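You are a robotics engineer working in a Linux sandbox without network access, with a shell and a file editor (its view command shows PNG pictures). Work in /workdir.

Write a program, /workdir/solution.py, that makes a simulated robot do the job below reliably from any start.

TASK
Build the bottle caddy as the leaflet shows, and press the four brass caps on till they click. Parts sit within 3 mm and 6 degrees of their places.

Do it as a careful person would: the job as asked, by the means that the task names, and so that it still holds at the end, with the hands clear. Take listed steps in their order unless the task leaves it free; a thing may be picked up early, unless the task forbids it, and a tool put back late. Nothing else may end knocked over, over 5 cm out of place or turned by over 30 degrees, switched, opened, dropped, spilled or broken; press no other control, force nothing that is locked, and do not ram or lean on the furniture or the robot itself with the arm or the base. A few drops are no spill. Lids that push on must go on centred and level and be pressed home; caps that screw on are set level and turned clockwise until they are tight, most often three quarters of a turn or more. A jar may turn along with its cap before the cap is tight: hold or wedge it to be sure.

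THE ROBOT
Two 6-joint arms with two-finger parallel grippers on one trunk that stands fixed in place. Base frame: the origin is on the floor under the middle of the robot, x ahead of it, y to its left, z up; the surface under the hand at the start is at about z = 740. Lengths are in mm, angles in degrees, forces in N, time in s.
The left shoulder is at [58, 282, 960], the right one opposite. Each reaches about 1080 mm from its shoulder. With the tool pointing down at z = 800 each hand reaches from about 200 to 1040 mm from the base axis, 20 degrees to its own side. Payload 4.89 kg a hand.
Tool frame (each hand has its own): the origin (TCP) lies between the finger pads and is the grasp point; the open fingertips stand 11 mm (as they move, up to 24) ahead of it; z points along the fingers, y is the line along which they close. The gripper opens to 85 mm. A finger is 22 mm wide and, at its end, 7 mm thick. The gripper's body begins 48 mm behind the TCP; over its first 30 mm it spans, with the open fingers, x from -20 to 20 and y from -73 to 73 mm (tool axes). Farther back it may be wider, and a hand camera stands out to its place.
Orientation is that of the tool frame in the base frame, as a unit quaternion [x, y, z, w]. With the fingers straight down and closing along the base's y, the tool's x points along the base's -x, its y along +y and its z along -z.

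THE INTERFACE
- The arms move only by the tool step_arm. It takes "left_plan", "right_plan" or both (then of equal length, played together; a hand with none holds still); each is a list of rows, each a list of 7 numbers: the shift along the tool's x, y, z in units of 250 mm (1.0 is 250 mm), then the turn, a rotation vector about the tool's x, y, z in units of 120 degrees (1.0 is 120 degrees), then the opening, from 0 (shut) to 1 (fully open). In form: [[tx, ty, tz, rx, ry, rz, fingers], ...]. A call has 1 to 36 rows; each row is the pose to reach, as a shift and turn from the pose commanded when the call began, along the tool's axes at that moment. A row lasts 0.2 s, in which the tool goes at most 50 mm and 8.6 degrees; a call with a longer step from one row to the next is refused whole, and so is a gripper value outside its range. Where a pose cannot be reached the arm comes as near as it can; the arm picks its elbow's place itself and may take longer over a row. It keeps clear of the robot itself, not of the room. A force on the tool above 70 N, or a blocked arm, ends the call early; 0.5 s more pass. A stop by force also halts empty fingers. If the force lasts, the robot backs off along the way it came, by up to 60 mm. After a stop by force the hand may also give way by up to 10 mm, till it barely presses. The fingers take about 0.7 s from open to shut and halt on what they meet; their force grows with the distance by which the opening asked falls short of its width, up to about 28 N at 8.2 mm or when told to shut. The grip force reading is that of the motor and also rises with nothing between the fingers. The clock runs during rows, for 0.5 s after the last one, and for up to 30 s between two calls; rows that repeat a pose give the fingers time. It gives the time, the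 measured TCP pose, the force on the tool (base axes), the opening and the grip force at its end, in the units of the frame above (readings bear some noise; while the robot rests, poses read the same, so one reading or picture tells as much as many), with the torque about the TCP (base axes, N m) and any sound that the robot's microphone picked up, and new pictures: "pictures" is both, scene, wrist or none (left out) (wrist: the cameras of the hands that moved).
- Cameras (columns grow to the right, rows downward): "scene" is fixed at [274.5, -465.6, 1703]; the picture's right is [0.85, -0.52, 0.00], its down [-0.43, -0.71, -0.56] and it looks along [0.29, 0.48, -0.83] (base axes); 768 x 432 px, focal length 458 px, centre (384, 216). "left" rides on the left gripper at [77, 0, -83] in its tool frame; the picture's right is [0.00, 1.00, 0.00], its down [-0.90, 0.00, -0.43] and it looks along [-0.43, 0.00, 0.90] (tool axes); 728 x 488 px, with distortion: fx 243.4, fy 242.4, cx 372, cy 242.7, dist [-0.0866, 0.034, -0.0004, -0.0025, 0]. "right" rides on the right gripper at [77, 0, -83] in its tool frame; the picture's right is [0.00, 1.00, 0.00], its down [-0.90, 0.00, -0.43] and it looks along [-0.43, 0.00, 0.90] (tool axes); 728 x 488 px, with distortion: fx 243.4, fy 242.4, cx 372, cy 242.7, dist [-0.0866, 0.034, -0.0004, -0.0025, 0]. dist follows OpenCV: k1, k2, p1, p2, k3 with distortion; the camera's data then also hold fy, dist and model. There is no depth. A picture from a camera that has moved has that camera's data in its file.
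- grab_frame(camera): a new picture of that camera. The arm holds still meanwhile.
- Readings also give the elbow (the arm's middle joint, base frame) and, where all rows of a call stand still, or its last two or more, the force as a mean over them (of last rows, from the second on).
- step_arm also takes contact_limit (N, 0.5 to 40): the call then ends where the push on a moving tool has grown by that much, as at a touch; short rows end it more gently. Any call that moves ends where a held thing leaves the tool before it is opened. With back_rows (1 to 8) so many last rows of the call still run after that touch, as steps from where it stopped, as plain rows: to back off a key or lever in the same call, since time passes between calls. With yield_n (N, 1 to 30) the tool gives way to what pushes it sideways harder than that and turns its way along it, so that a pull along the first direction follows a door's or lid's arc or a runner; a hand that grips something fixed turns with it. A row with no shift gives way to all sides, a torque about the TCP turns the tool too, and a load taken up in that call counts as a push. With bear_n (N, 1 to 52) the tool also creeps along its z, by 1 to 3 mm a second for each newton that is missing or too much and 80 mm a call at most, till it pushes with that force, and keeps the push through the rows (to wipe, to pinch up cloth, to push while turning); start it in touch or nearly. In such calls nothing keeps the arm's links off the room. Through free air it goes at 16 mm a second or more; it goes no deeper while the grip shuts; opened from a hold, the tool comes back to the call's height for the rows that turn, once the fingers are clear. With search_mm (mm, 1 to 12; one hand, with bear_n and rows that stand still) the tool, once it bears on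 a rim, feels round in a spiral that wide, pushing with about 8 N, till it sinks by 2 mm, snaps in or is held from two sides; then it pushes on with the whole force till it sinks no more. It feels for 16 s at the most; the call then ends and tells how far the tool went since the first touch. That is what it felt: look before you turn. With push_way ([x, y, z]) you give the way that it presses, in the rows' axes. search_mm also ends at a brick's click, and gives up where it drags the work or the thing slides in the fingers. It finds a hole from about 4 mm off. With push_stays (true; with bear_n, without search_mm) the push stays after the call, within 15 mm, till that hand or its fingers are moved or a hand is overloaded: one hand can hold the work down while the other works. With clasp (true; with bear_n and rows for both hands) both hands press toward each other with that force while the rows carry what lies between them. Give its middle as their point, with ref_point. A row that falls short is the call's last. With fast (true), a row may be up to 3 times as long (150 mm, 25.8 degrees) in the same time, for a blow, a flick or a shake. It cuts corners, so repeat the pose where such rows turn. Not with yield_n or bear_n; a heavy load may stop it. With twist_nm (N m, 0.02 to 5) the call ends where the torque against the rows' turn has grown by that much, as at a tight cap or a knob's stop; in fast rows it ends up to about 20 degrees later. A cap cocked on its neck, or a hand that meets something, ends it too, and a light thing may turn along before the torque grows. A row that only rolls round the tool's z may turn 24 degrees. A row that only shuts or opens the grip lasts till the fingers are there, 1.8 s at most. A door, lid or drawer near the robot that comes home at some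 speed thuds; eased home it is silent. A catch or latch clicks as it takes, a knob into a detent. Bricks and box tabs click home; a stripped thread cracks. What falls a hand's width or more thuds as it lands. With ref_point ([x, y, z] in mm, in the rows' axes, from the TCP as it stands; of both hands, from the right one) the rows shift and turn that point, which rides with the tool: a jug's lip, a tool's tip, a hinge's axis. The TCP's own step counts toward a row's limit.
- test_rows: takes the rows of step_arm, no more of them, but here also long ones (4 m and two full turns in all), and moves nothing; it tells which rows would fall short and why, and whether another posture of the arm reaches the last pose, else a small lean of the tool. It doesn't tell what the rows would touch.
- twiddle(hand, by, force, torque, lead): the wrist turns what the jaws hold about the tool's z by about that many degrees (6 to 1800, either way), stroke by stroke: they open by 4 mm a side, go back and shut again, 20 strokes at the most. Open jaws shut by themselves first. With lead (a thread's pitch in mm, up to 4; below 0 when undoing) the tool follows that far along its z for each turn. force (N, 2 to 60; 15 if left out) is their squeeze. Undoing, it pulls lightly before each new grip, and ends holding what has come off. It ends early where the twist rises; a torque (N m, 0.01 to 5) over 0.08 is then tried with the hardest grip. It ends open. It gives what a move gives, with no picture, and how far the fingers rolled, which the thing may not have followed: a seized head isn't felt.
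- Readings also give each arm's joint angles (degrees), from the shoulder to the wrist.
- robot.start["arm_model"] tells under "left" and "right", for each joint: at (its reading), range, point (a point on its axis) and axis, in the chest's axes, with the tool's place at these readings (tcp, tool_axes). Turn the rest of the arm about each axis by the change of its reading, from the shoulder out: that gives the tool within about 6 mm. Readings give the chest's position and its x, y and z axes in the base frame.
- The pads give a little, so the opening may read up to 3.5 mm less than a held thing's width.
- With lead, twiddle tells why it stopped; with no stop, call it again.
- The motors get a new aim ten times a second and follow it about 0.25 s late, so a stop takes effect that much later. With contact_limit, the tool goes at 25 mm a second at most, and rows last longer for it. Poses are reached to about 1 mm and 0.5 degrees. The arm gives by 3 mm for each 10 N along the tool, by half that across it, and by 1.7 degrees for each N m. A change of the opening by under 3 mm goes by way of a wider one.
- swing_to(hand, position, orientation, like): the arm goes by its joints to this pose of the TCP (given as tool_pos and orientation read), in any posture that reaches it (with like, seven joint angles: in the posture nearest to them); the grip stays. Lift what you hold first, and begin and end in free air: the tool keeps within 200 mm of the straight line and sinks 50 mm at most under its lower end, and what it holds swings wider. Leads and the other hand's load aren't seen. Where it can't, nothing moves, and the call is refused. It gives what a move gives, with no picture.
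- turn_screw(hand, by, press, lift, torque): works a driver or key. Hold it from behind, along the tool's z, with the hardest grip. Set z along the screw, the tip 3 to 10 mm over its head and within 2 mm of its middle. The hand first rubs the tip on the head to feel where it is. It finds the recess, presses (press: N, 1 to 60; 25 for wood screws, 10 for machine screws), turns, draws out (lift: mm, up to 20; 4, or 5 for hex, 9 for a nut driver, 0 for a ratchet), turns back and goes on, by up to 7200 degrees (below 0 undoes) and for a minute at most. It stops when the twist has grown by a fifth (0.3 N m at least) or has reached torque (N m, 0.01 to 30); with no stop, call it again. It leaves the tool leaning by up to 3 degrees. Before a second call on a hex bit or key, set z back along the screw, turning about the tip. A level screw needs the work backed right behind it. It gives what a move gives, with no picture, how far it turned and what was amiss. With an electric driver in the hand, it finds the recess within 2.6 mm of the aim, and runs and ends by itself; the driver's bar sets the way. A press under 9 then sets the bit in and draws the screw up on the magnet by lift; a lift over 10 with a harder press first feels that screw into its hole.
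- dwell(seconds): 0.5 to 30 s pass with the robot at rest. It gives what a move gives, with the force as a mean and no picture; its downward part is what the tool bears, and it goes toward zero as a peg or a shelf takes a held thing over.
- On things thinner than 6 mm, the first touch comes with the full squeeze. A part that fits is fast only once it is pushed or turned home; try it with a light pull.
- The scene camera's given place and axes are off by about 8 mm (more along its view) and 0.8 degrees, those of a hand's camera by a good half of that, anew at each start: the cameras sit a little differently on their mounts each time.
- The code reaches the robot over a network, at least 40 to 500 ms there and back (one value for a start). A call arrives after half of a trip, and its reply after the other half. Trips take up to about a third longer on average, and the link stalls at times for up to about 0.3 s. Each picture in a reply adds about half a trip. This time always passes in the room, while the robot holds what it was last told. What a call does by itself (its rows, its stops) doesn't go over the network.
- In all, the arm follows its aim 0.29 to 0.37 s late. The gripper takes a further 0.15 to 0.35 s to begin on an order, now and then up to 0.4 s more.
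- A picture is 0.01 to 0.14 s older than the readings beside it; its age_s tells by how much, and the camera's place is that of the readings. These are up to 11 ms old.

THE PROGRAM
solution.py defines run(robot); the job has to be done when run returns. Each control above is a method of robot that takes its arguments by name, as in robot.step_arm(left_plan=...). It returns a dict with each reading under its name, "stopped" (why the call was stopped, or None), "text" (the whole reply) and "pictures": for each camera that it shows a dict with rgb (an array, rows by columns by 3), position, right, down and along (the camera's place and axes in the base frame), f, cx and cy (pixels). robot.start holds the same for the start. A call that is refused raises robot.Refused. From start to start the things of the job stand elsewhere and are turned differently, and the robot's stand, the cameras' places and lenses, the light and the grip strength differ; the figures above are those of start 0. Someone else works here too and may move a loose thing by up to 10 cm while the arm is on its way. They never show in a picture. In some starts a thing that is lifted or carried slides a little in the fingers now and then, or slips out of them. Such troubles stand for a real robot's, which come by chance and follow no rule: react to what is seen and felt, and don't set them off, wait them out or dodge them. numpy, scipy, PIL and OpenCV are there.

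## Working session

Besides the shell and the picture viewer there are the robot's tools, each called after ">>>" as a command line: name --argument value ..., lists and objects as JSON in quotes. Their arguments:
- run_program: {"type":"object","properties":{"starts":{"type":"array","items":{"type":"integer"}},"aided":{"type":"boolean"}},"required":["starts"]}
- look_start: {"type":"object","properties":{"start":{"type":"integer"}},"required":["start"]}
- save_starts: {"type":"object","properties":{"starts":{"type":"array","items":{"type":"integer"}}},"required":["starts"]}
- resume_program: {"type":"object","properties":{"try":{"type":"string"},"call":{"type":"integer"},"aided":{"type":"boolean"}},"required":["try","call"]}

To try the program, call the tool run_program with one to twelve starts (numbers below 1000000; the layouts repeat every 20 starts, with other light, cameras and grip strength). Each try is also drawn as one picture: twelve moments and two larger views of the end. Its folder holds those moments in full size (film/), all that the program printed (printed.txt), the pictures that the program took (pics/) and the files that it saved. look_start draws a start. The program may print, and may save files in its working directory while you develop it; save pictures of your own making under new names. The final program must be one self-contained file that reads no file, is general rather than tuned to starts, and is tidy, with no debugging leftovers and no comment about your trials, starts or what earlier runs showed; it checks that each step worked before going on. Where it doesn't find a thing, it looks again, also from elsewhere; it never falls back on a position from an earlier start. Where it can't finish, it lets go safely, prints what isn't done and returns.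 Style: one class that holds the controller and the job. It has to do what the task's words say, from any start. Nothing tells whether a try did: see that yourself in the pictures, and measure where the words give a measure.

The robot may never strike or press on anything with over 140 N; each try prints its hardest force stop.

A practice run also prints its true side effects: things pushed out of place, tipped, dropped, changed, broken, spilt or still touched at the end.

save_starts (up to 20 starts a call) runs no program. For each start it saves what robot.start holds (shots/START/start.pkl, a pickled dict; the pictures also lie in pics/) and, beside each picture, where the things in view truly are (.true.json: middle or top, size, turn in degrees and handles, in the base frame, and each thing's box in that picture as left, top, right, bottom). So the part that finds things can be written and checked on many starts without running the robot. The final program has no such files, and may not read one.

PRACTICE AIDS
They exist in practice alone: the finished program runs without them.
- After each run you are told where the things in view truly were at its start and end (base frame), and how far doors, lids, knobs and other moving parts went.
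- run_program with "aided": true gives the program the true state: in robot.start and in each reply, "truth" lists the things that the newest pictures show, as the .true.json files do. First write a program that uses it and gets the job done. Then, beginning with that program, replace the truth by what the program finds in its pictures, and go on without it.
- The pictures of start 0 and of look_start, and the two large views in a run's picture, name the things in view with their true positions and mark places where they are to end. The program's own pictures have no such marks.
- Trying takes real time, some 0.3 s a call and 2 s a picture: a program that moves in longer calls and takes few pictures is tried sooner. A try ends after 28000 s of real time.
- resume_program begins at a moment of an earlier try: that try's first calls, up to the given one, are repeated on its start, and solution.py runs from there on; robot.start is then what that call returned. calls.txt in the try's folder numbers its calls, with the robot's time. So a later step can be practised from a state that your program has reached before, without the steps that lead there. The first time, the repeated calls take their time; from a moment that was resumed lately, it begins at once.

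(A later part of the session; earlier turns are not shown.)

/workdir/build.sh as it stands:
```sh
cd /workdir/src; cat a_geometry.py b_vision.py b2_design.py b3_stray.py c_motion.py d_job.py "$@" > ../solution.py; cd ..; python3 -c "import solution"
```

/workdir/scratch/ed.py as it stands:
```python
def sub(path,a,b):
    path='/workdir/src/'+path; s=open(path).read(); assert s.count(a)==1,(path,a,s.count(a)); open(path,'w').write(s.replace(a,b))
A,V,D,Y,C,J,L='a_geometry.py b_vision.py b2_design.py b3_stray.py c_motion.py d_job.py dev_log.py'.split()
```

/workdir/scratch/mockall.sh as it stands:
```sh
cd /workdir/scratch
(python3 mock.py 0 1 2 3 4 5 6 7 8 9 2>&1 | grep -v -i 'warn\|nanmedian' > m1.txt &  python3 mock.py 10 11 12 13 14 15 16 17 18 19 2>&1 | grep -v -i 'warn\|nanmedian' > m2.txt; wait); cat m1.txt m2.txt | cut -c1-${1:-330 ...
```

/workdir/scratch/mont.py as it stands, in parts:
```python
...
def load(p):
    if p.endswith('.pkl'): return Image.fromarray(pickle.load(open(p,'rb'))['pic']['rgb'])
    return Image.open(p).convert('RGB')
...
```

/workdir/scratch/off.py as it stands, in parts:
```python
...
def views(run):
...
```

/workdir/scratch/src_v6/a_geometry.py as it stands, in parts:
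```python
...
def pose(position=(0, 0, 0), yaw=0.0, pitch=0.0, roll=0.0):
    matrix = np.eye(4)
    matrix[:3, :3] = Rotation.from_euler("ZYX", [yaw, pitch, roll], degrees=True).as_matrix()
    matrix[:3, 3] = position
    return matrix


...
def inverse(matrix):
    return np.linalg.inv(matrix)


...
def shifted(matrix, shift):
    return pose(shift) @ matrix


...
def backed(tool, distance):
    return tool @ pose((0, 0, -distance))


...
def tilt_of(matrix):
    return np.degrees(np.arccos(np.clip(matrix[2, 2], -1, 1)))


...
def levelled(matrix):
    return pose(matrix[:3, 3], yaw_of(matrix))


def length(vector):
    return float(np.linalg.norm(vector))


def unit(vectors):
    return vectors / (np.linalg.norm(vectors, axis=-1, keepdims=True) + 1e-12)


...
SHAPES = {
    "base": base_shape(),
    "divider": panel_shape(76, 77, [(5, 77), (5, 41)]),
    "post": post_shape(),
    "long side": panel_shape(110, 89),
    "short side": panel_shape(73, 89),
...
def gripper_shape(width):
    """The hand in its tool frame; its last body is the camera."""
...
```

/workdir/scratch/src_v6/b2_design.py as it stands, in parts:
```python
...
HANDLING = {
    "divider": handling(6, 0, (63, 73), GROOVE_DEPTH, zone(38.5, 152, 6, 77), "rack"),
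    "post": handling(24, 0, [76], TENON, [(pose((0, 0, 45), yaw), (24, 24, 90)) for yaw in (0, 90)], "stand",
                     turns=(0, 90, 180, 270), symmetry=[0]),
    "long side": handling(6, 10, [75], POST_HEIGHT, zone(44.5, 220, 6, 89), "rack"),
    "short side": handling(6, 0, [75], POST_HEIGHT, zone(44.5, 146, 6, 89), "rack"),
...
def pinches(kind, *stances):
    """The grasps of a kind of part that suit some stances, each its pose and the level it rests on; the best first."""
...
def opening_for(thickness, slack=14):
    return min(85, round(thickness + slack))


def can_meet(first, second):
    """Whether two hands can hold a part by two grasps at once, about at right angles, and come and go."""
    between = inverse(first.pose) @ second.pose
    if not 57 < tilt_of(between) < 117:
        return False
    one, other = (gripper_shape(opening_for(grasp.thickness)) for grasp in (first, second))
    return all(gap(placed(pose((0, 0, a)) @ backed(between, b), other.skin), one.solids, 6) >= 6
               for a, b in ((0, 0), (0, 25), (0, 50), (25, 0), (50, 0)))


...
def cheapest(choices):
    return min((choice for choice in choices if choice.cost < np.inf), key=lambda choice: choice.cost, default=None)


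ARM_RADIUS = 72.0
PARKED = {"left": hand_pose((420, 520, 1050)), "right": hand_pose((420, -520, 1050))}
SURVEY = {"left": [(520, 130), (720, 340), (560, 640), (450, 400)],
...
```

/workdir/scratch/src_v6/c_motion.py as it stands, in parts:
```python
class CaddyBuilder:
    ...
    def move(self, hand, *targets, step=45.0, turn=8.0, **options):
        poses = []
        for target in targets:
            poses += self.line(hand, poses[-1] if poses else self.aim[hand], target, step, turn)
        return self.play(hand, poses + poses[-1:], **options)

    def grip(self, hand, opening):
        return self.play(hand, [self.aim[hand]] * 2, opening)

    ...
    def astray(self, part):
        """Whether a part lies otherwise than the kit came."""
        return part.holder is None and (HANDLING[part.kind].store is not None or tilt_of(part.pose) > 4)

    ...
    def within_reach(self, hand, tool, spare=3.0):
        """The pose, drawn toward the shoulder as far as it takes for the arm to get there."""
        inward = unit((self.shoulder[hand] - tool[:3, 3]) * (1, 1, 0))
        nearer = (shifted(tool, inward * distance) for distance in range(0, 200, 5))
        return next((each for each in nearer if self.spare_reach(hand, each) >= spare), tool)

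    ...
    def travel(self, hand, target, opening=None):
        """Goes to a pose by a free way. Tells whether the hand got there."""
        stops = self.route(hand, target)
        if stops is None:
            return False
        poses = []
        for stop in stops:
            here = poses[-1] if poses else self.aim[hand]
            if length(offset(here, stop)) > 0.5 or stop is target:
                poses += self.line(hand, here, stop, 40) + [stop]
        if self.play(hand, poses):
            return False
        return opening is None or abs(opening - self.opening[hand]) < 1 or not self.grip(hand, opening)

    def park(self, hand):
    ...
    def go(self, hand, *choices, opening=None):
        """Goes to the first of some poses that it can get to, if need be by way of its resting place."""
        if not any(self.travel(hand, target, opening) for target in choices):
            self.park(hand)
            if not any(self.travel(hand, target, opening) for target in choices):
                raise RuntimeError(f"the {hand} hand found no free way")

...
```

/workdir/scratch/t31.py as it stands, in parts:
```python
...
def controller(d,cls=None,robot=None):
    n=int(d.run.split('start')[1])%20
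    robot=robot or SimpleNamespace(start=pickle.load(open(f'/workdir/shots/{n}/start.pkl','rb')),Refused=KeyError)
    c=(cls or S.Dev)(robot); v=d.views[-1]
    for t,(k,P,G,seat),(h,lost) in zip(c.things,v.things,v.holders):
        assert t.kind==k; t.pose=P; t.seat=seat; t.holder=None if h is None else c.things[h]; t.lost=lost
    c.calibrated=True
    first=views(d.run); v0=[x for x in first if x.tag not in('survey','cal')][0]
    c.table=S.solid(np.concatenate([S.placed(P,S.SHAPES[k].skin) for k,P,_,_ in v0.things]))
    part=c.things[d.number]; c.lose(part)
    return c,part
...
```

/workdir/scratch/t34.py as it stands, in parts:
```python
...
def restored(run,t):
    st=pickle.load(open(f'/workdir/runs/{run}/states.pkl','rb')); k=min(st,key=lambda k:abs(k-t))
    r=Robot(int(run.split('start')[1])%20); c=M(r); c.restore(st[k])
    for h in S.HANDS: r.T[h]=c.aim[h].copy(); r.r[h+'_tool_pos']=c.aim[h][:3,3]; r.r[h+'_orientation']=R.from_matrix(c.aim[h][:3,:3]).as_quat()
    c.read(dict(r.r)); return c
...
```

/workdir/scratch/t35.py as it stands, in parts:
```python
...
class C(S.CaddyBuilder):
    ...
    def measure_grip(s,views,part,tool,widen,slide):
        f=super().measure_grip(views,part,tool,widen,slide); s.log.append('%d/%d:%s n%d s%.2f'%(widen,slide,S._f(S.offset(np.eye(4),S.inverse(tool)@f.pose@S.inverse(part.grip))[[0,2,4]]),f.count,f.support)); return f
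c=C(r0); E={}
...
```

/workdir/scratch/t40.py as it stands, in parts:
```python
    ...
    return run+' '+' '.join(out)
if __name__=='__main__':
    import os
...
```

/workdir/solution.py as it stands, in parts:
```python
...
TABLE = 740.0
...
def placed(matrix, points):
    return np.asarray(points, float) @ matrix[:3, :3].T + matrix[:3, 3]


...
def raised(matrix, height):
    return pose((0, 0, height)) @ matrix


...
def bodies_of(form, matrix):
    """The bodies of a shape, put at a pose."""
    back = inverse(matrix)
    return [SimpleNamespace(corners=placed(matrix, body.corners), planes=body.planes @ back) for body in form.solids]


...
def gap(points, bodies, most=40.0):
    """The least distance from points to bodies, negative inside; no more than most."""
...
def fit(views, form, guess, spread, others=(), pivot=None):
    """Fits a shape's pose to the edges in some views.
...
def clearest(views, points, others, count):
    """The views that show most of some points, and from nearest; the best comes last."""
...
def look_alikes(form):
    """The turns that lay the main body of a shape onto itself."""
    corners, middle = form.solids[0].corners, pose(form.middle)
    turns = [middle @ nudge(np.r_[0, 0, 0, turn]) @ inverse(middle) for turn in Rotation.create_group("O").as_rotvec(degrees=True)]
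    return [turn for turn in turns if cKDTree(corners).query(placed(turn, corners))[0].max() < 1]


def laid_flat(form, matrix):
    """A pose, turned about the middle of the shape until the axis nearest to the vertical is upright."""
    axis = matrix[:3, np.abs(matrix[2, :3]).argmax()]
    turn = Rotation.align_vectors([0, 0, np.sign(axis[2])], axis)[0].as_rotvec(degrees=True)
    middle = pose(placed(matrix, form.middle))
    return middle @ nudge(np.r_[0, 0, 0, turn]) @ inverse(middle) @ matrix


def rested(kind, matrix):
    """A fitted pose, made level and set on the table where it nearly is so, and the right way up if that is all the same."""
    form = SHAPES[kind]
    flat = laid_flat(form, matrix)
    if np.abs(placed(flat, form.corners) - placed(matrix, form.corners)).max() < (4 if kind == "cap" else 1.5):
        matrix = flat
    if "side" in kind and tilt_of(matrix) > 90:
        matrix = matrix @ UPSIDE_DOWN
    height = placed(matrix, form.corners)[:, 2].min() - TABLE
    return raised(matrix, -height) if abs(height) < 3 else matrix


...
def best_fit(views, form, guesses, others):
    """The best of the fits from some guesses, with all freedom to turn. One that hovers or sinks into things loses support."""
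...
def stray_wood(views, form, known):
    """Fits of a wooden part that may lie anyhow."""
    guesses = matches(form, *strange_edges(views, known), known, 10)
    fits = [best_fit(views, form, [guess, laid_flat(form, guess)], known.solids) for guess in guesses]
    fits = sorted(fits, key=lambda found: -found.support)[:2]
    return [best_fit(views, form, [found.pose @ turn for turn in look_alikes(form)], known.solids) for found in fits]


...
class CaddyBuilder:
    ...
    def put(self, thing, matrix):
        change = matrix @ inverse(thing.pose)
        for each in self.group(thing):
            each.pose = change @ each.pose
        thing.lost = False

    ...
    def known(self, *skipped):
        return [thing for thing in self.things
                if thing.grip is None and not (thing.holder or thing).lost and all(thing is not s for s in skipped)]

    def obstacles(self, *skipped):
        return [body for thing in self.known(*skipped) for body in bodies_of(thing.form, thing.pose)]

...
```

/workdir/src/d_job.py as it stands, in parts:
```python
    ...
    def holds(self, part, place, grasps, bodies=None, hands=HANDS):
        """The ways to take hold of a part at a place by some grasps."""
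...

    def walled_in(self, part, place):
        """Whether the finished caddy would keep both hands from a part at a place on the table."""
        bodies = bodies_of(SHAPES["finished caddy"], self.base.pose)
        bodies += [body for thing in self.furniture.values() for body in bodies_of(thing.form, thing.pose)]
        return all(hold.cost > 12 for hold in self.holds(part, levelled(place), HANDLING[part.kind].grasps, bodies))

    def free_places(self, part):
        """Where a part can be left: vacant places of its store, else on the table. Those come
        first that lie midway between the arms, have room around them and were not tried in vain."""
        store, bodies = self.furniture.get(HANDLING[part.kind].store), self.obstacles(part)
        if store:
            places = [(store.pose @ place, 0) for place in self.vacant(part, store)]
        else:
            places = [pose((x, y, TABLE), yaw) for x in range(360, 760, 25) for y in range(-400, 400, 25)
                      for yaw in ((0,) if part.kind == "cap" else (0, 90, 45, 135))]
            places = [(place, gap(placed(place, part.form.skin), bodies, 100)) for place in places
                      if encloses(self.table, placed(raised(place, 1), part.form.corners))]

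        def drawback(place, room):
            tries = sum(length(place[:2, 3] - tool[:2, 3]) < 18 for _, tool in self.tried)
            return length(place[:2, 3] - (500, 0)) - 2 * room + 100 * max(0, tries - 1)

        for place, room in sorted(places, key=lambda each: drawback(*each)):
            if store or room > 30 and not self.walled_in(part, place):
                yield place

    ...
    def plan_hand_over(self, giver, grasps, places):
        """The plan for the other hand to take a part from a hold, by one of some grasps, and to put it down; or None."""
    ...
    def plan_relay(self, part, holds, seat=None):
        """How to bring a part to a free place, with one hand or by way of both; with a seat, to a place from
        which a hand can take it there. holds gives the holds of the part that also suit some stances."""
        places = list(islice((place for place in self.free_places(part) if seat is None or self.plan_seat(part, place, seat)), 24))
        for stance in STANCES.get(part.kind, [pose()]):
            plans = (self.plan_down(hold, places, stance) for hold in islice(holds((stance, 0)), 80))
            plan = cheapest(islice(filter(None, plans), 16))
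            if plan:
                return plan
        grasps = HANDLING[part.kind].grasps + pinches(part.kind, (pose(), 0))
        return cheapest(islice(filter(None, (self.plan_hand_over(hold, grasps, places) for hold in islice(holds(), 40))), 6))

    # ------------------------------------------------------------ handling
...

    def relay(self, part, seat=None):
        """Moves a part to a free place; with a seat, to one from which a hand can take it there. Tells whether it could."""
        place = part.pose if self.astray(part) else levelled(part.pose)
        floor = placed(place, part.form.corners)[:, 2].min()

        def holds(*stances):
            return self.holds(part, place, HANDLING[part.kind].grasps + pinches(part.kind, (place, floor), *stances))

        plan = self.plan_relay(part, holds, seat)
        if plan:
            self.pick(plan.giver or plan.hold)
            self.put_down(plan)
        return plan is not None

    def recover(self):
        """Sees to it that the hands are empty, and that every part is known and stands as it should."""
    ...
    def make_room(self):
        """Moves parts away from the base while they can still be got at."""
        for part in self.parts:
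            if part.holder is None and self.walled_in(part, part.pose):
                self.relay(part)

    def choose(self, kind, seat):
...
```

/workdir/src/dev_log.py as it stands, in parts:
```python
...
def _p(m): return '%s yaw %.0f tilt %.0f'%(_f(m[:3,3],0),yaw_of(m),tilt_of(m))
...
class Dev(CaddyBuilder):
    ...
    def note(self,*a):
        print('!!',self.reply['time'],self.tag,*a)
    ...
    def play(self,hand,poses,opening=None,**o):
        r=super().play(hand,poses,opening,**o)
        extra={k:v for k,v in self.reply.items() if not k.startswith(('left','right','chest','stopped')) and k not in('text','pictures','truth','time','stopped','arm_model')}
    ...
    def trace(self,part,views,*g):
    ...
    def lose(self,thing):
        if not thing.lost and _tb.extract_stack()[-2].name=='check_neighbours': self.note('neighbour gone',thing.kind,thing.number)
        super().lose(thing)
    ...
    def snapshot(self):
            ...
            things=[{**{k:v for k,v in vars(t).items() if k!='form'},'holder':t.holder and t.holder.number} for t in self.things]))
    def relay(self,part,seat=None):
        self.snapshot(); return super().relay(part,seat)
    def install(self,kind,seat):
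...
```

```bash
cd /workdir/scratch; cat > t43.py <<'E'
# replay of traces in real runs: t43.py RUN [kind]
from off import *
import solution as S,time
def state(run,v,cls=None):
    n=int(run.split('start')[1])%20
    c=(cls or S.Dev)(SimpleNamespace(start=pickle.load(open(f'/workdir/shots/{n}/start.pkl','rb')),Refused=KeyError))
    for t,(k,P,G,seat),(h,lost) in zip(c.things,v.things,v.holders):
        t.pose=P; t.seat=seat; t.holder=None if h is None else c.things[h]; t.lost=lost
    c.calibrated=True; return c
def traces(run):
    V=views(run)
    for l in open(f'/workdir/runs/{run}/printed.txt'):
        m=re.match(r'!! \S+ .*? trace (.*?) (\d+) views (\d+)\+(\d+) (.*)',l)
        if m: yield m[1],int(m[2]),V[int(m[3]):int(m[3])+int(m[4])],m[5]
if __name__=='__main__':
  for run in sys.argv[2:]:
    for kind,num,vs,old in traces(run):
        if sys.argv[1] not in kind and sys.argv[1]!='all': continue
        c=state(run,vs[-1]); part=c.things[num]; c.lose(part); c.metas=[vars(v) for v in vs]
        print(run,'OLD',old); f=c.trace(part,vs); c.put(part,f.pose)
        if f.support>0.6:
          for other in c.known(part,*c.furniture.values()):
            points, others = S.placed(other.pose, other.form.skin), c.obstacles(other)
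            if S.gap(points, S.bodies_of(part.form, part.pose), 100) < 100:
                g=S.fit(S.clearest(vs, points, others, 3), other.form, other.pose, (2, 2, 1, 1, 1, 1), others)
                if g.support<0.6: print('     neighbour',other.kind,other.number,other.holder and other.holder.kind,'n%d s%.2f'%(g.count,g.support))
E
python3 - <<'E'
from ed import *
sub(Y,'''    """The turns that lay the main body of a shape onto itself."""''','''    """The turns that lay the main body of a shape onto itself, or nearly so."""''')
sub(Y,'''query(placed(turn, corners))[0].max() < 1]''','''query(placed(turn, corners))[0].max() < 6]''')
sub(Y,'''    return [best_fit(views, form, [found.pose @ turn for turn in look_alikes(form)], known.solids) for found in fits]''',
'''    starts = [found.pose for found in fits] + [laid_flat(form, found.pose) for found in fits[:1]]
    return [best_fit(views, form, [set_down(form, start @ turn, 8) for turn in look_alikes(form)], known.solids) for start in starts]''')
sub(Y,'''def rested(kind, matrix):''','''def set_down(form, matrix, within):
    """A pose, set on the table if it nearly is."""
    height = placed(matrix, form.corners)[:, 2].min() - TABLE
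    return raised(matrix, -height) if abs(height) < within else matrix


def rested(kind, matrix):''')
sub(Y,'''    height = placed(matrix, form.corners)[:, 2].min() - TABLE
    return raised(matrix, -height) if abs(height) < 3 else matrix
''','''    return set_down(form, matrix, 3)
''')
E
cd ..; sh build.sh dev_log.py; cd scratch; export OMP_NUM_THREADS=1; (python3 t43.py rail 013_start94 > o1.txt 2>&1 & python3 t43.py rail 013_start89 013_start83 013_start93 013_start95 013_start99 013_start96 > o2.txt 2>&1; wait); cat o1.txt o2.txt | cut -c1-150
```

```text
013_start94 OLD [568 -413 755] yaw -12 tilt 178 sup 0.92 n 1065 16s truth off 0.8 tilt 180
!! 0.0  trace long rail 15 views 0+8 [568 -413 755] yaw -12 tilt 178 sup 0.92 n 1067 21s truth off 0.7 tilt 180
013_start94 OLD [568 -413 755] yaw -8 tilt 178 sup 0.97 n 1269 16s truth off 0.8 tilt 180
!! 0.0  trace long rail 15 views 0+8 [568 -413 755] yaw -8 tilt 178 sup 0.97 n 1269 20s truth off 0.8 tilt 180
013_start94 OLD [735 -378 739] yaw 45 tilt 3 sup 0.96 n 1237 14s truth off 0.8 tilt 0
!! 0.0  trace long rail 15 views 0+7 [735 -378 739] yaw 45 tilt 3 sup 0.96 n 1237 20s truth off 0.8 tilt 0
013_start94 OLD [735 -378 740] yaw -135 tilt 2 sup 0.87 n 1381 17s truth off 0.5 tilt 0
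!! 0.0  trace long rail 15 views 0+8 [735 -378 740] yaw -135 tilt 2 sup 0.87 n 1384 17s truth off 0.5 tilt 0
013_start94 OLD [545 -118 744] yaw 175 tilt 21 sup 0.49 n 1226 20s truth off 0.8 tilt 90
!! 0.0  trace long rail 15 views 0+8 [545 -108 752] yaw 175 tilt 89 sup 0.94 n 1224 26s truth off 0.6 tilt 90
013_start94 OLD [545 -108 751] yaw 175 tilt 90 sup 0.97 n 1203 20s truth off 0.9 tilt 90
!! 0.0  trace long rail 15 views 0+8 [545 -108 751] yaw 175 tilt 90 sup 0.97 n 1203 22s truth off 0.9 tilt 90
013_start94 OLD [544 -119 746] yaw -5 tilt 7 sup 0.57 n 1303 16s truth off 4.2 tilt 90
!! 0.0  trace long rail 15 views 0+8 [545 -108 751] yaw -5 tilt 90 sup 0.97 n 835 27s truth off 0.9 tilt 90
     neighbour cap 22 None n177 s0.03
013_start94 OLD [544 -121 747] yaw -5 tilt 1 sup 0.44 n 1209 16s truth off 5.7 tilt 90
!! 0.0  trace long rail 15 views 0+8 [545 -108 751] yaw 175 tilt 90 sup 0.96 n 1197 25s truth off 1.3 tilt 90
     neighbour cap 22 None n183 s0.00
013_start94 OLD [544 -120 760] yaw -5 tilt 160 sup 0.52 n 1323 16s truth off 1.4 tilt 90
!! 0.0  trace long rail 15 views 0+8 [545 -109 751] yaw 175 tilt 89 sup 0.98 n 1278 32s truth off 0.9 tilt 90
     neighbour short side 6 base n159 s0.59
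     neighbour cap 22 None n190 s0.00
013_start94 OLD [544 -121 764] yaw -5 tilt 178 sup 0.46 n 1199 16s truth off 6.3 tilt 90
!! 0.0  trace long rail 15 views 0+8 [545 -108 751] yaw -5 tilt 90 sup 0.93 n 1203 24s truth off 0.8 tilt 90
     neighbour cap 22 None n183 s0.00
013_start94 OLD [543 -120 759] yaw -6 tilt 158 sup 0.57 n 1142 12s truth off 1.6 tilt 90
!! 0.0  trace long rail 15 views 0+8 [545 -108 751] yaw -5 tilt 90 sup 0.96 n 914 21s truth off 1.0 tilt 90
     neighbour cap 22 None n180 s0.01
013_start94 OLD [545 -108 751] yaw -5 tilt 90 sup 0.96 n 1205 14s truth off 0.8 tilt 90
!! 0.0  trace long rail 15 views 0+8 [545 -108 751] yaw -5 tilt 90 sup 0.96 n 1205 19s truth off 0.8 tilt 90
     neighbour cap 22 None n185 s0.00
013_start89 OLD [600 -246 739] yaw 1 tilt 4 sup 0.95 n 760 21s truth off 0.6 tilt 0
!! 0.0  trace short rail 18 views 0+8 [600 -247 739] yaw -179 tilt 3 sup 0.95 n 770 19s truth off 0.6 tilt 0
013_start89 OLD [600 -247 739] yaw -179 tilt 1 sup 0.91 n 923 20s truth off 0.7 tilt 0
!! 0.0  trace short rail 18 views 0+8 [600 -247 739] yaw -179 tilt 1 sup 0.91 n 911 17s truth off 0.7 tilt 0
013_start89 OLD [600 -249 740] yaw 1 tilt 4 sup 0.94 n 909 23s truth off 1.1 tilt 0
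!! 0.0  trace short rail 18 views 0+8 [600 -249 740] yaw -179 tilt 4 sup 0.94 n 911 17s truth off 1.1 tilt 0
013_start89 OLD [600 -248 740] yaw -179 tilt 3 sup 0.89 n 961 27s truth off 0.9 tilt 0
!! 0.0  trace short rail 18 views 0+8 [600 -248 740] yaw -179 tilt 3 sup 0.89 n 949 17s truth off 0.9 tilt 0
013_start83 OLD [500 -398 739] yaw -178 tilt 0 sup 0.94 n 1095 44s truth off 1.3 tilt 0
!! 0.0  trace long rail 15 views 0+8 [500 -398 739] yaw 2 tilt 0 sup 0.94 n 1096 21s truth off 1.2 tilt 0
013_start83 OLD [500 -398 739] yaw -178 tilt 2 sup 0.87 n 1331 50s truth off 0.6 tilt 0
!! 0.0  trace long rail 15 views 0+8 [500 -398 739] yaw -178 tilt 2 sup 0.87 n 1331 18s truth off 0.6 tilt 0
013_start93 OLD [698 -214 739] yaw -177 tilt 1 sup 0.96 n 1111 39s truth off 1.3 tilt 0
!! 0.0  trace long rail 16 views 0+8 [698 -214 739] yaw -177 tilt 1 sup 0.96 n 1111 25s truth off 1.3 tilt 0
013_start93 OLD [698 -214 739] yaw -177 tilt 2 sup 0.86 n 1341 57s truth off 0.8 tilt 0
!! 0.0  trace long rail 16 views 0+8 [698 -214 739] yaw -177 tilt 2 sup 0.86 n 1341 24s truth off 0.8 tilt 0
013_start95 OLD [672 -374 739] yaw 30 tilt 0 sup 0.98 n 1216 29s truth off 1.0 tilt 0
!! 0.0  trace long rail 16 views 0+7 [672 -374 739] yaw 30 tilt 0 sup 0.98 n 1216 21s truth off 0.9 tilt 0
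013_start95 OLD [673 -374 740] yaw 30 tilt 1 sup 0.89 n 1469 57s truth off 0.8 tilt 0
!! 0.0  trace long rail 16 views 0+8 [673 -374 740] yaw -150 tilt 1 sup 0.89 n 1471 23s truth off 0.8 tilt 0
013_start99 OLD [691 -447 739] yaw 2 tilt 5 sup 0.80 n 1224 41s truth off 1.1 tilt 0
!! 0.0  trace long rail 16 views 0+8 [691 -447 739] yaw -178 tilt 5 sup 0.80 n 1222 25s truth off 1.0 tilt 0
013_start99 OLD [691 -446 739] yaw -178 tilt 2 sup 0.85 n 1510 43s truth off 0.6 tilt 0
!! 0.0  trace long rail 16 views 0+8 [691 -446 739] yaw 2 tilt 2 sup 0.85 n 1506 21s truth off 0.6 tilt 0
```

```bash
cd /workdir/scratch; python3 - <<'E'
from ed import *
sub(D,'''def can_meet(first, second):
    """Whether two hands can hold a part by two grasps at once, about at right angles, and come and go."""
    between = inverse(first.pose) @ second.pose
    if not 57 < tilt_of(between) < 117:
        return False
    one, other = (gripper_shape(opening_for(grasp.thickness)) for grasp in (first, second))
    return all(gap(placed(pose((0, 0, a)) @ backed(between, b), other.skin), one.solids, 6) >= 6
               for a, b in ((0, 0), (0, 25), (0, 50), (25, 0), (50, 0)))
''','''def can_meet(first, second):
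    """Whether two hands can hold a part by two grasps, about at right angles, each while the other comes or goes."""
    if not -0.45 < first.pose[:3, 2] @ second.pose[:3, 2] < 0.54:
        return False
    return all(gap(placed(inverse(still.pose) @ backed(moving.pose, distance), gripper_shape(opening_for(moving.thickness)).skin),
                   gripper_shape(round(still.thickness)).solids, 6) >= 6
               for distance, (still, moving) in product((0, 25, 50), ((first, second), (second, first))))
''')
sub(C,'''        if self.play(hand, poses):
            return False
        return opening is None or abs(opening - self.opening[hand]) < 1 or not self.grip(hand, opening)
''','''        stopped = self.play(hand, poses)
        if not stopped and opening is not None and abs(opening - self.opening[hand]) >= 1:
            stopped = self.grip(hand, opening)
        if length(self.force[hand]) > 12 or "limit" in (stopped or ""):
            self.back_off(hand)
        return not stopped

    def back_off(self, hand):
        """After a bump, gives way and rises; the nearest thing is not where it was thought to be."""
        points = placed(self.tool[hand], gripper_shape(round(self.width[hand])).skin)
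        nearest = min(self.known(), key=lambda thing: gap(points, bodies_of(thing.form, thing.pose), 300), default=self.base)
        away = shifted(self.tool[hand], 8 * unit(self.force[hand]))
        self.move(hand, away, self.within_reach(hand, raised(away, 120)), contact_limit=10)
        self.lose(nearest.holder or nearest)
        raise RuntimeError(f"the {hand} hand bumped into something")
''')
sub(J,'''    def walled_in(self, part, place):
        """Whether the finished caddy would keep both hands from a part at a place on the table."""
        bodies = bodies_of(SHAPES["finished caddy"], self.base.pose)
        bodies += [body for thing in self.furniture.values() for body in bodies_of(thing.form, thing.pose)]
        return all(hold.cost > 12 for hold in self.holds(part, levelled(place), HANDLING[part.kind].grasps, bodies))
''','''    def later_cost(self, part, place):
        """How awkward it is to pick a part up from a place on the table once the caddy stands."""
        bodies = bodies_of(SHAPES["finished caddy"], self.base.pose)
        bodies += [body for thing in self.furniture.values() for body in bodies_of(thing.form, thing.pose)]
        least = np.inf
        for hold in self.holds(part, levelled(place), HANDLING[part.kind].grasps, bodies):
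            least = min(least, hold.cost)
            if least < AWKWARD:
                break
        return least
''')
sub(J,'''room > 30 and not self.walled_in(part, place):''','''room > 30 and self.later_cost(part, place) < AWKWARD:''')
sub(J,'''    def relay(self, part, seat=None):
        """Moves a part to a free place; with a seat, to one from which a hand can take it there. Tells whether it could."""''',
'''    def relay(self, part, seat=None, limit=np.inf):
        """Moves a part to a free place; with a seat, to one from which a hand can take it there.
        The way to the part may be awkward up to a limit. Tells whether it could."""''')
sub(J,'''            return self.holds(part, place, HANDLING[part.kind].grasps + pinches(part.kind, (place, floor), *stances))
''','''            grasps = HANDLING[part.kind].grasps + pinches(part.kind, (place, floor), *stances)
            return (hold for hold in self.holds(part, place, grasps) if hold.cost - hold.grasp.cost < limit)
''')
sub(J,'''            if part.holder is None and self.walled_in(part, part.pose):
                self.relay(part)
''','''            cost = 0 if part.holder else self.later_cost(part, part.pose)
            if cost > AWKWARD:
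                self.relay(part, limit=cost - 6)
''')
sub(D,'''ARM_RADIUS = 72.0
''','''AWKWARD = 12.0
ARM_RADIUS = 72.0
''')
sub(L,'''    def relay(self,part,seat=None):
        self.snapshot(); return super().relay(part,seat)''','''    def relay(self,part,seat=None,limit=np.inf):
        self.snapshot(); self.limit=limit; return super().relay(part,seat,limit)''')
sub(L,''''early' if seat is None else '','%.0fs\'''',''''early' if seat is None else '','limit %.0f'%getattr(self,'limit',0),'%.0fs\'''')
E
cd ..; sh build.sh dev_log.py; cd scratch; cat > t44.py <<'E'
from t34 import *
import cProfile,pstats
run,t=sys.argv[1],float(sys.argv[2])
c=restored(run,t); out=io.StringIO(); t=time.time(); pr=cProfile.Profile()
for p in c.parts:
    if p.holder is None and not c.astray(p): print(p.kind,p.number,S._p(p.pose),'later %.1f'%c.later_cost(p,p.pose))
with contextlib.redirect_stdout(out):
    pr.enable()
    try: c.recover(); c.make_room()
    except RuntimeError as e: c.note('FAIL',e)
    pr.disable()
print('%.0fs'%(time.time()-t),*[l for l in out.getvalue().split('\n') if l.startswith('!!')],sep='\n')
if len(sys.argv)>3: pstats.Stats(pr).sort_stats('cumtime').print_stats(14)
E
export OMP_NUM_THREADS=1; (python3 t44.py 013_start94 2360.5 p > o1.txt 2>&1 & (python3 t44.py 013_start94 1006.7; python3 t44.py 013_start89 126.8; python3 t44.py 013_start94 1942.5 ) > o2.txt 2>&1; wait); cat o1.txt o2.txt | cut -c1-220
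```

```text
short rail 17 [405 -399 740] yaw 82 tilt 0 later 2.7
short rail 18 [601 -317 740] yaw -14 tilt 0 later 1.9
cap 19 [493 -443 740] yaw -0 tilt 0 later 1.2
cap 20 [709 -210 740] yaw 0 tilt 0 later 1.2
cap 21 [399 -129 740] yaw -0 tilt 0 later 1.2
cap 22 [621 -159 740] yaw 0 tilt 0 later 2.9
257s
!! 0.0  relay long rail early limit inf 255s right [15 -0 26] z[0.0 0.0 -1.0] t24 o38 c1.3 to [660 -400 740] yaw 180 tilt 0 c35.1 GIVER left [-32 -16 8] z[0.5 0.9 -0.0] t16 o30 c17.8
         159475104 function calls (158701077 primitive calls) in 256.483 seconds

   Ordered by: cumulative time
   List reduced from 358 to 14 due to restriction <14>

   ncalls  tottime  percall  cumtime  percall filename:lineno(function)
        1    0.000    0.000  256.369  256.369 /workdir/solution.py:1895(recover)
   2855/1    0.015    0.000  256.367  256.367 {built-in method builtins.next}
        1    0.000    0.000  256.367  256.367 /workdir/solution.py:2141(relay)
        1    0.000    0.000  256.366  256.366 /workdir/solution.py:1879(relay)
        1    0.000    0.000  255.129  255.129 /workdir/solution.py:2111(plan_relay)
        1    0.000    0.000  255.129  255.129 /workdir/solution.py:1651(plan_relay)
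763119/20061    0.585    0.000  252.367    0.013 {built-in method builtins.min}
  14057/2    0.041    0.000  252.308  126.154 /workdir/solution.py:757(cheapest)
  14067/7    0.016    0.000  252.308   36.044 /workdir/solution.py:758(<genexpr>)
       41    0.002    0.000  252.306    6.154 /workdir/solution.py:1661(<genexpr>)
       40    0.128    0.003  251.062    6.277 /workdir/solution.py:1635(plan_hand_over)
    39612    0.229    0.000  210.864    0.005 /workdir/solution.py:1567(best_opening)
    71433    1.028    0.000  210.473    0.003 /workdir/solution.py:1550(cost_at)
    19586    0.140    0.000  116.715    0.006 /workdir/solution.py:1573(holds)


long rail 15 [588 -381 740] yaw -1 tilt 0 later 1.1
long rail 16 [714 -468 740] yaw -14 tilt 0 later 1.1
short rail 17 [405 -399 740] yaw 82 tilt 0 later 2.7
short rail 18 [601 -317 740] yaw -14 tilt 0 later 1.9
cap 19 [493 -443 740] yaw -0 tilt 0 later 1.2
cap 20 [709 -210 740] yaw 0 tilt 0 later 1.2
cap 21 [399 -129 740] yaw -0 tilt 0 later 1.2
cap 22 [621 -159 740] yaw 0 tilt 0 later 2.9
3s
!! 0.0  relay post early limit inf 2s left [-0 0 98] z[0.0 0.0 -1.0] t24 o38 c12.0 to [470 -200 760] yaw -90 tilt 0 c44.1 GIVER right [-0 -15 52] z[0.0 1.0 0.3] t24 o38 c15.1
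!! 66.0  in stand 
long rail 15 [739 -204 740] yaw -88 tilt 0 later 2.5
long rail 16 [720 -456 740] yaw -13 tilt 0 later 1.1
short rail 17 [615 -310 740] yaw 2 tilt 0 later 1.1
short rail 18 [600 -248 740] yaw 1 tilt 0 later 14.4
cap 19 [565 -355 740] yaw -0 tilt 0 later 1.1
cap 20 [415 -294 740] yaw -0 tilt 0 later 1.8
cap 21 [409 -138 740] yaw -0 tilt 0 later 1.4
cap 22 [399 -76 740] yaw 0 tilt 0 later 1.4
7s
!! 0.0  relay short rail early limit 8 7s NO PLAN
short rail 17 [405 -399 740] yaw 82 tilt 0 later 2.7
short rail 18 [601 -317 740] yaw -14 tilt 0 later 1.9
cap 19 [493 -443 740] yaw -0 tilt 0 later 1.2
cap 20 [709 -210 740] yaw 0 tilt 0 later 1.2
cap 21 [399 -129 740] yaw -0 tilt 0 later 1.2
cap 22 [621 -159 740] yaw 0 tilt 0 later 2.9
60s
!! 0.0  relay long rail early limit inf 52s right [-41 0 26] z[0.7 0.0 -0.7] t24 o38 c21.1 to [735 -375 740] yaw 45 tilt 0 c67.6 GIVER left [-11 0 -12] z[0.5 0.0 0.9] t24 o38 c23.5
!! 3.6  no way at first left [420 520 1050] yaw 0 tilt 0
!! 3.6  FAIL the left hand found no free way
```

```bash
cd /workdir; awk '/!! 1942.5 long rail relay/{f=1} f{print} /!! 2023.6/{exit}' runs/013_start94/printed.txt | cut -c1-170; cd scratch; python3 - <<'E'
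from ed import *
sub(J,'''        grasps = HANDLING[part.kind].grasps + pinches(part.kind, (pose(), 0))
        return cheapest(islice(filter(None, (self.plan_hand_over(hold, grasps, places) for hold in islice(holds(), 40))), 6))
''','''        givers = list(islice(holds(), 60))
        for grasps in (HANDLING[part.kind].grasps, pinches(part.kind, (pose(), 0))):
            plan = cheapest(islice(filter(None, (self.plan_hand_over(giver, grasps, places) for giver in givers)), 6))
            if plan:
                return plan
        return None
''')
E
cd ..; sh build.sh dev_log.py; cd scratch; sed -i 's/^print(.%.0fs.%(time.time()-t),\*/open("o3.txt","w").write(out.getvalue())\n&/' t44.py; export OMP_NUM_THREADS=1; ( (python3 t44.py 013_start94 2360.5; python3 t44.py 013_start94 1006.7) > o1.txt 2>&1 & (python3 t44.py 013_start94 1942.5; cp o3.txt o4.txt ) > o2.txt 2>&1; wait); cat o1.txt o2.txt | grep -v later | cut -c1-220; cut -c1-150 o4.txt | head -30
```

```text
!! 1942.5 long rail relay long rail early 34s right [-41 0 26] z[0.7 0.0 -0.7] t24 o38 c21.1 to [735 -375 740] yaw 45 tilt 0 c67.6 GIVER left [-11 0 -12] z[0.5 0.0 0.9] t
    r 1976.6 14 [419.2 -521.4 1049.1] yaw 0.0 d [-0.8 -1.4 -0.9] F [0.0 0.0 -0.5] w 85.1    
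  route left [505.6 -405.7 856.7] None 0.0s
  route left [505.6 -405.7 856.7] None 0.0s
  route left [505.6 -405.7 886.7] None 0.0s
    l 1988.5 38 [540.3 -411.4 798.1] yaw -7.0 d [-0.1 -1.4 2.0] F [0.0 0.3 -0.6] w 85.4    
    l 1990.4 2 [540.4 -411.4 798.1] yaw -7.0 d [0.0 -1.4 2.0] F [0.2 0.2 0.2] w 38.3    
  view 230 left
  measure long rail 15 d [0.6 -0.3 1.6 -0.0 0.2 -0.0] n 151 sup 0.97  
    l 1992.5 3 [502.8 -353.5 808.5] yaw -6.9 d [1.7 -1.1 1.1] F [-0.2 -0.4 0.5] w 38.3    
  view 231 left
  measure long rail 15 d [0.0 0.2 -0.8 -0.0 -0.1 -0.0] n 321 sup 0.77  
    l 1994.5 3 [545.7 -409.5 786.7] yaw -7.0 d [-0.2 1.1 0.1] F [-0.2 -0.8 -0.1] w 38.3    
    l 1995.9 2 [546.2 -410.5 786.9] yaw -7.0 d [0.2 0.6 0.3] F [-0.1 -0.2 0.4] w 38.3    
    l 1998.0 2 [556.2 -412.5 766.4] yaw -7.0 d [-1.2 0.1 -0.3] F [-0.3 0.5 -0.7] w 38.3    5
    l 2000.2 2 [556.2 -412.4 766.5] yaw -6.9 d [-1.2 0.2 -0.2] F [0.0 -0.2 0.2] w 24.2    
    l 2001.9 4 [557.0 -411.7 801.3] yaw -6.9 d [-0.4 0.9 -0.4] F [0.6 -0.2 -0.6] w 24.2    
  route left [480.0 20.2 1008.7] None 1.9s
!! 2001.9 long rail no way at first left [557 -413 802] yaw -7 tilt 30
  route left [420.0 520.0 1050.0] None 3.2s
    l 2020.2 8 [527.9 -365.5 1096.9] yaw -6.9 d [-0.9 -1.0 -0.6] F [-0.5 -0.3 -1.1] w 24.2    10
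!! 2023.6 long rail SWUNG left [420 520 1097] yaw 0 tilt 0
9s
!! 0.0  relay long rail early limit inf 7s right [15 -0 26] z[0.0 0.0 -1.0] t24 o38 c1.3 to [660 -400 740] yaw 180 tilt 0 c35.1 GIVER left [-32 -16 8] z[0.5 0.9 -0.0] t16 o30 c17.8
6s
!! 0.0  relay post early limit inf 5s left [-0 0 98] z[0.0 0.0 -1.0] t24 o38 c12.0 to [470 -200 760] yaw -90 tilt 0 c44.1 GIVER right [-0 -15 52] z[0.0 1.0 0.3] t24 o38 c15.1
!! 66.0  in stand 
78s
!! 0.0  relay long rail early limit inf 71s right [-41 0 26] z[0.7 0.0 -0.7] t24 o38 c21.1 to [735 -375 740] yaw 45 tilt 0 c67.6 GIVER left [-11 0 -12] z[0.5 0.0 0.9] t24 o38 c23.5
!! 3.6  no way at first left [420 520 1050] yaw 0 tilt 0
!! 3.6  FAIL the left hand found no free way
!! 0.0  relay long rail early limit inf 71s right [-41 0 26] z[0.7 0.0 -0.7] t24 o38 c21.1 to [735 -375 740] yaw 45 tilt 0 c67.6 GIVER left [-11 0 -12
    r 3.6 14 [420.0 -520.0 1050.0] yaw -0.0 d [0.0 0.0 0.0] F [0.1 -0.6 0.8] w 85.0    
  route left [505.6 -405.7 856.7] None 0.0s
  route left [505.6 -405.7 856.7] None 0.0s
  route left [505.6 -405.7 886.7] None 0.0s
  route left [540.4 -410.0 796.1] None 3.6s
!! 3.6  no way at first left [420 520 1050] yaw 0 tilt 0
  route left [505.6 -405.7 856.7] None 0.0s
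  route left [505.6 -405.7 856.7] None 0.0s
  route left [505.6 -405.7 886.7] None 0.0s
  route left [540.4 -410.0 796.1] None 3.9s
!! 3.6  FAIL the left hand found no free way
```

```bash
cd /workdir; export OMP_NUM_THREADS=1; sh scratch/mockall.sh 260; grep -H "slipped out" runs/0{09,10,12,13}*/printed.txt | grep TROUBLE | sed 's/.*runs.//; s/.printed.txt//; s/TROUBLE.*//' | tr '\n' ';'
```

```text
0 27s cpu sim 831 161 The cadd 0 ['long side relay long side limit inf 8s left [-101 0 82] z[0.5 0.0 -0.9] t6 o20 c22.1 to [610 295 750] yaw 180 tilt 0 c23.4']
1 34s cpu sim 858 165 The cadd 1 ['cal relay cap early limit inf 3s right [0 0 26] z[0.0 0.0 -1.0] t20 o34 c1.2 to [410 -75 740] yaw 30 tilt 0 c2.3', 'long side relay long side limit inf 7s left [-101 0 82] z[0.5 0.0 -0.9] t6 o20 c22.1 to [610 195 750] yaw 180
2 34s cpu sim 840 160 The cadd 6 ['long side relay long side limit inf 8s left [-101 0 82] z[0.5 0.0 -0.9] t6 o20 c22.1 to [560 295 750] yaw 180 tilt 0 c23.2']
3 29s cpu sim 828 161 The cadd 1 ['long side relay long side limit inf 7s left [-101 0 82] z[0.5 0.0 -0.9] t6 o20 c22.0 to [560 195 750] yaw 180 tilt 0 c25.8']
4 26s cpu sim 841 160 The cadd 6 ['long side relay long side limit inf 7s left [-102 0 81] z[0.7 0.0 -0.7] t6 o20 c21.8 to [460 332 750] yaw 180 tilt 0 c23.8']
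5 28s cpu sim 820 161 The cadd 1 ['long side relay long side limit inf 7s left [-108 0 94] z[0.5 0.0 -0.9] t6 o20 c23.9 to [510 245 750] yaw 180 tilt 0 c26.6']
6 36s cpu sim 905 168 The cadd 4 ['cal relay cap early limit inf 3s right [0 0 26] z[0.0 0.0 -1.0] t20 o34 c1.3 to [385 125 740] yaw 0 tilt 0 c2.5', 'cal relay cap early limit inf 3s right [0 0 26] z[0.0 0.0 -1.0] t20 o34 c1.2 to [660 125 740] yaw 0 tilt 0 c2.
7 30s cpu sim 862 165 The cadd 1 ['cal relay cap early limit inf 3s right [0 0 26] z[0.0 0.0 -1.0] t20 o34 c1.1 to [410 25 740] yaw 0 tilt 0 c2.2', 'long side relay long side limit inf 8s left [-101 0 82] z[0.5 0.0 -0.9] t6 o20 c22.1 to [610 195 750] yaw 180 t
8 28s cpu sim 824 160 The cadd 4 ['long side relay long side limit inf 7s left [-101 0 82] z[0.5 0.0 -0.9] t6 o20 c22.4 to [660 245 750] yaw 180 tilt 0 c24.4']
9 107s cpu sim 872 165 The cadd 1 ['cal relay short rail early limit 13 6s NO PLAN', 'cal relay cap early limit inf 2s right [0 0 26] z[0.0 0.0 -1.0] t20 o34 c1.1 to [410 50 740] yaw 30 tilt 0 c2.3', 'divider relay short rail early limit 13 6s NO PLAN', 'divid
10 38s cpu sim 851 164 The cadd 6 ['cal relay cap early limit inf 5s left [0 0 26] z[0.0 0.0 -1.0] t20 o34 c1.2 to [485 -25 740] yaw -60 tilt 0 c3.1', 'long side relay long side limit inf 7s left [-101 0 82] z[0.5 0.0 -0.9] t6 o20 c22.1 to [560 295 750] yaw 18
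11 26s cpu sim 822 161 The cadd 1 ['long side relay long side limit inf 6s left [-102 0 81] z[0.7 0.0 -0.7] t6 o20 c22.9 to [610 343 750] yaw 180 tilt 0 c26.2']
12 35s cpu sim 846 159 The cadd 9 ['long side relay long side limit inf 9s left [-101 0 82] z[0.5 0.0 -0.9] t6 o20 c22.2 to [610 345 750] yaw 180 tilt 0 c23.5']
13 31s cpu sim 863 164 The cadd 6 ['cal relay short rail early limit inf 3s left [32 -0 26] z[0.0 0.0 -1.0] t24 o38 c2.3 to [485 125 740] yaw 90 tilt 0 c4.1', 'long side relay long side limit inf 8s left [-101 0 82] z[0.5 0.0 -0.9] t6 o20 c22.5 to [660 345 750
14 37s cpu sim 903 169 The cadd 0 ['cal relay cap early limit inf 3s right [0 0 26] z[0.0 0.0 -1.0] t20 o34 c2.3 to [510 -100 740] yaw 30 tilt 0 c3.3', 'cal relay cap early limit inf 5s left [0 0 26] z[0.0 0.0 -1.0] t20 o34 c1.7 to [585 -125 740] yaw 60 tilt 0
15 26s cpu sim 829 160 The cadd 5 ['long side relay long side limit inf 7s left [-102 0 81] z[0.7 0.0 -0.7] t6 o20 c21.8 to [510 282 750] yaw 180 tilt 0 c23.8']
16 34s cpu sim 877 165 The cadd 1 ['cal relay cap early limit inf 2s right [0 0 26] z[0.0 0.0 -1.0] t20 o34 c1.2 to [385 25 740] yaw 30 tilt 0 c2.3', 'long side relay long side limit inf 6s left [-101 0 82] z[0.5 0.0 -0.9] t6 o20 c22.1 to [610 195 750] yaw 180
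17 34s cpu sim 866 165 The cadd 1 ['cal relay cap early limit inf 4s right [0 0 27] z[-0.3 0.0 -1.0] t20 o34 c26.7 to [435 -50 740] yaw 30 tilt 0 c27.8', 'long side relay long side limit inf 7s left [-101 0 82] z[0.5 0.0 -0.9] t6 o20 c22.0 to [560 245 750] yaw
18 27s cpu sim 831 161 The cadd 0 ['long side relay long side limit inf 7s left [-102 0 81] z[0.7 0.0 -0.7] t6 o20 c21.8 to [510 245 750] yaw 180 tilt 0 c23.0']
19 28s cpu sim 860 165 The cadd 0 ['cal relay cap early limit inf 4s left [0 0 26] z[0.0 0.0 -1.0] t20 o34 c1.2 to [535 -125 740] yaw -60 tilt 0 c3.1', 'long side relay long side limit inf 7s left [-101 0 82] z[0.5 0.0 -0.9] t6 o20 c22.1 to [610 195 750] yaw 1
009_start21:!! 156.3 divider ;009_start33:!! 317.7 divider ;010_start46:!! 777.5 long rail ;010_start50:!! 188.2 divider ;010_start51:!! 790.5 handle ;012_start46:!! 201.0 divider ;012_start46:!! 1142.2 short rail ;012_start51:!! 467.8 post ;013_start82:!! 363.2 post ;013_start89:!! 609.4 divider ;013_start89:!! 1978.7 cap ;013_start94:!! 890.5 post ;013_start94:!! 1826.5 long rail ;013_start94:!! 2243.0 long rail ;013_start96:!! 388.2 post ;
```

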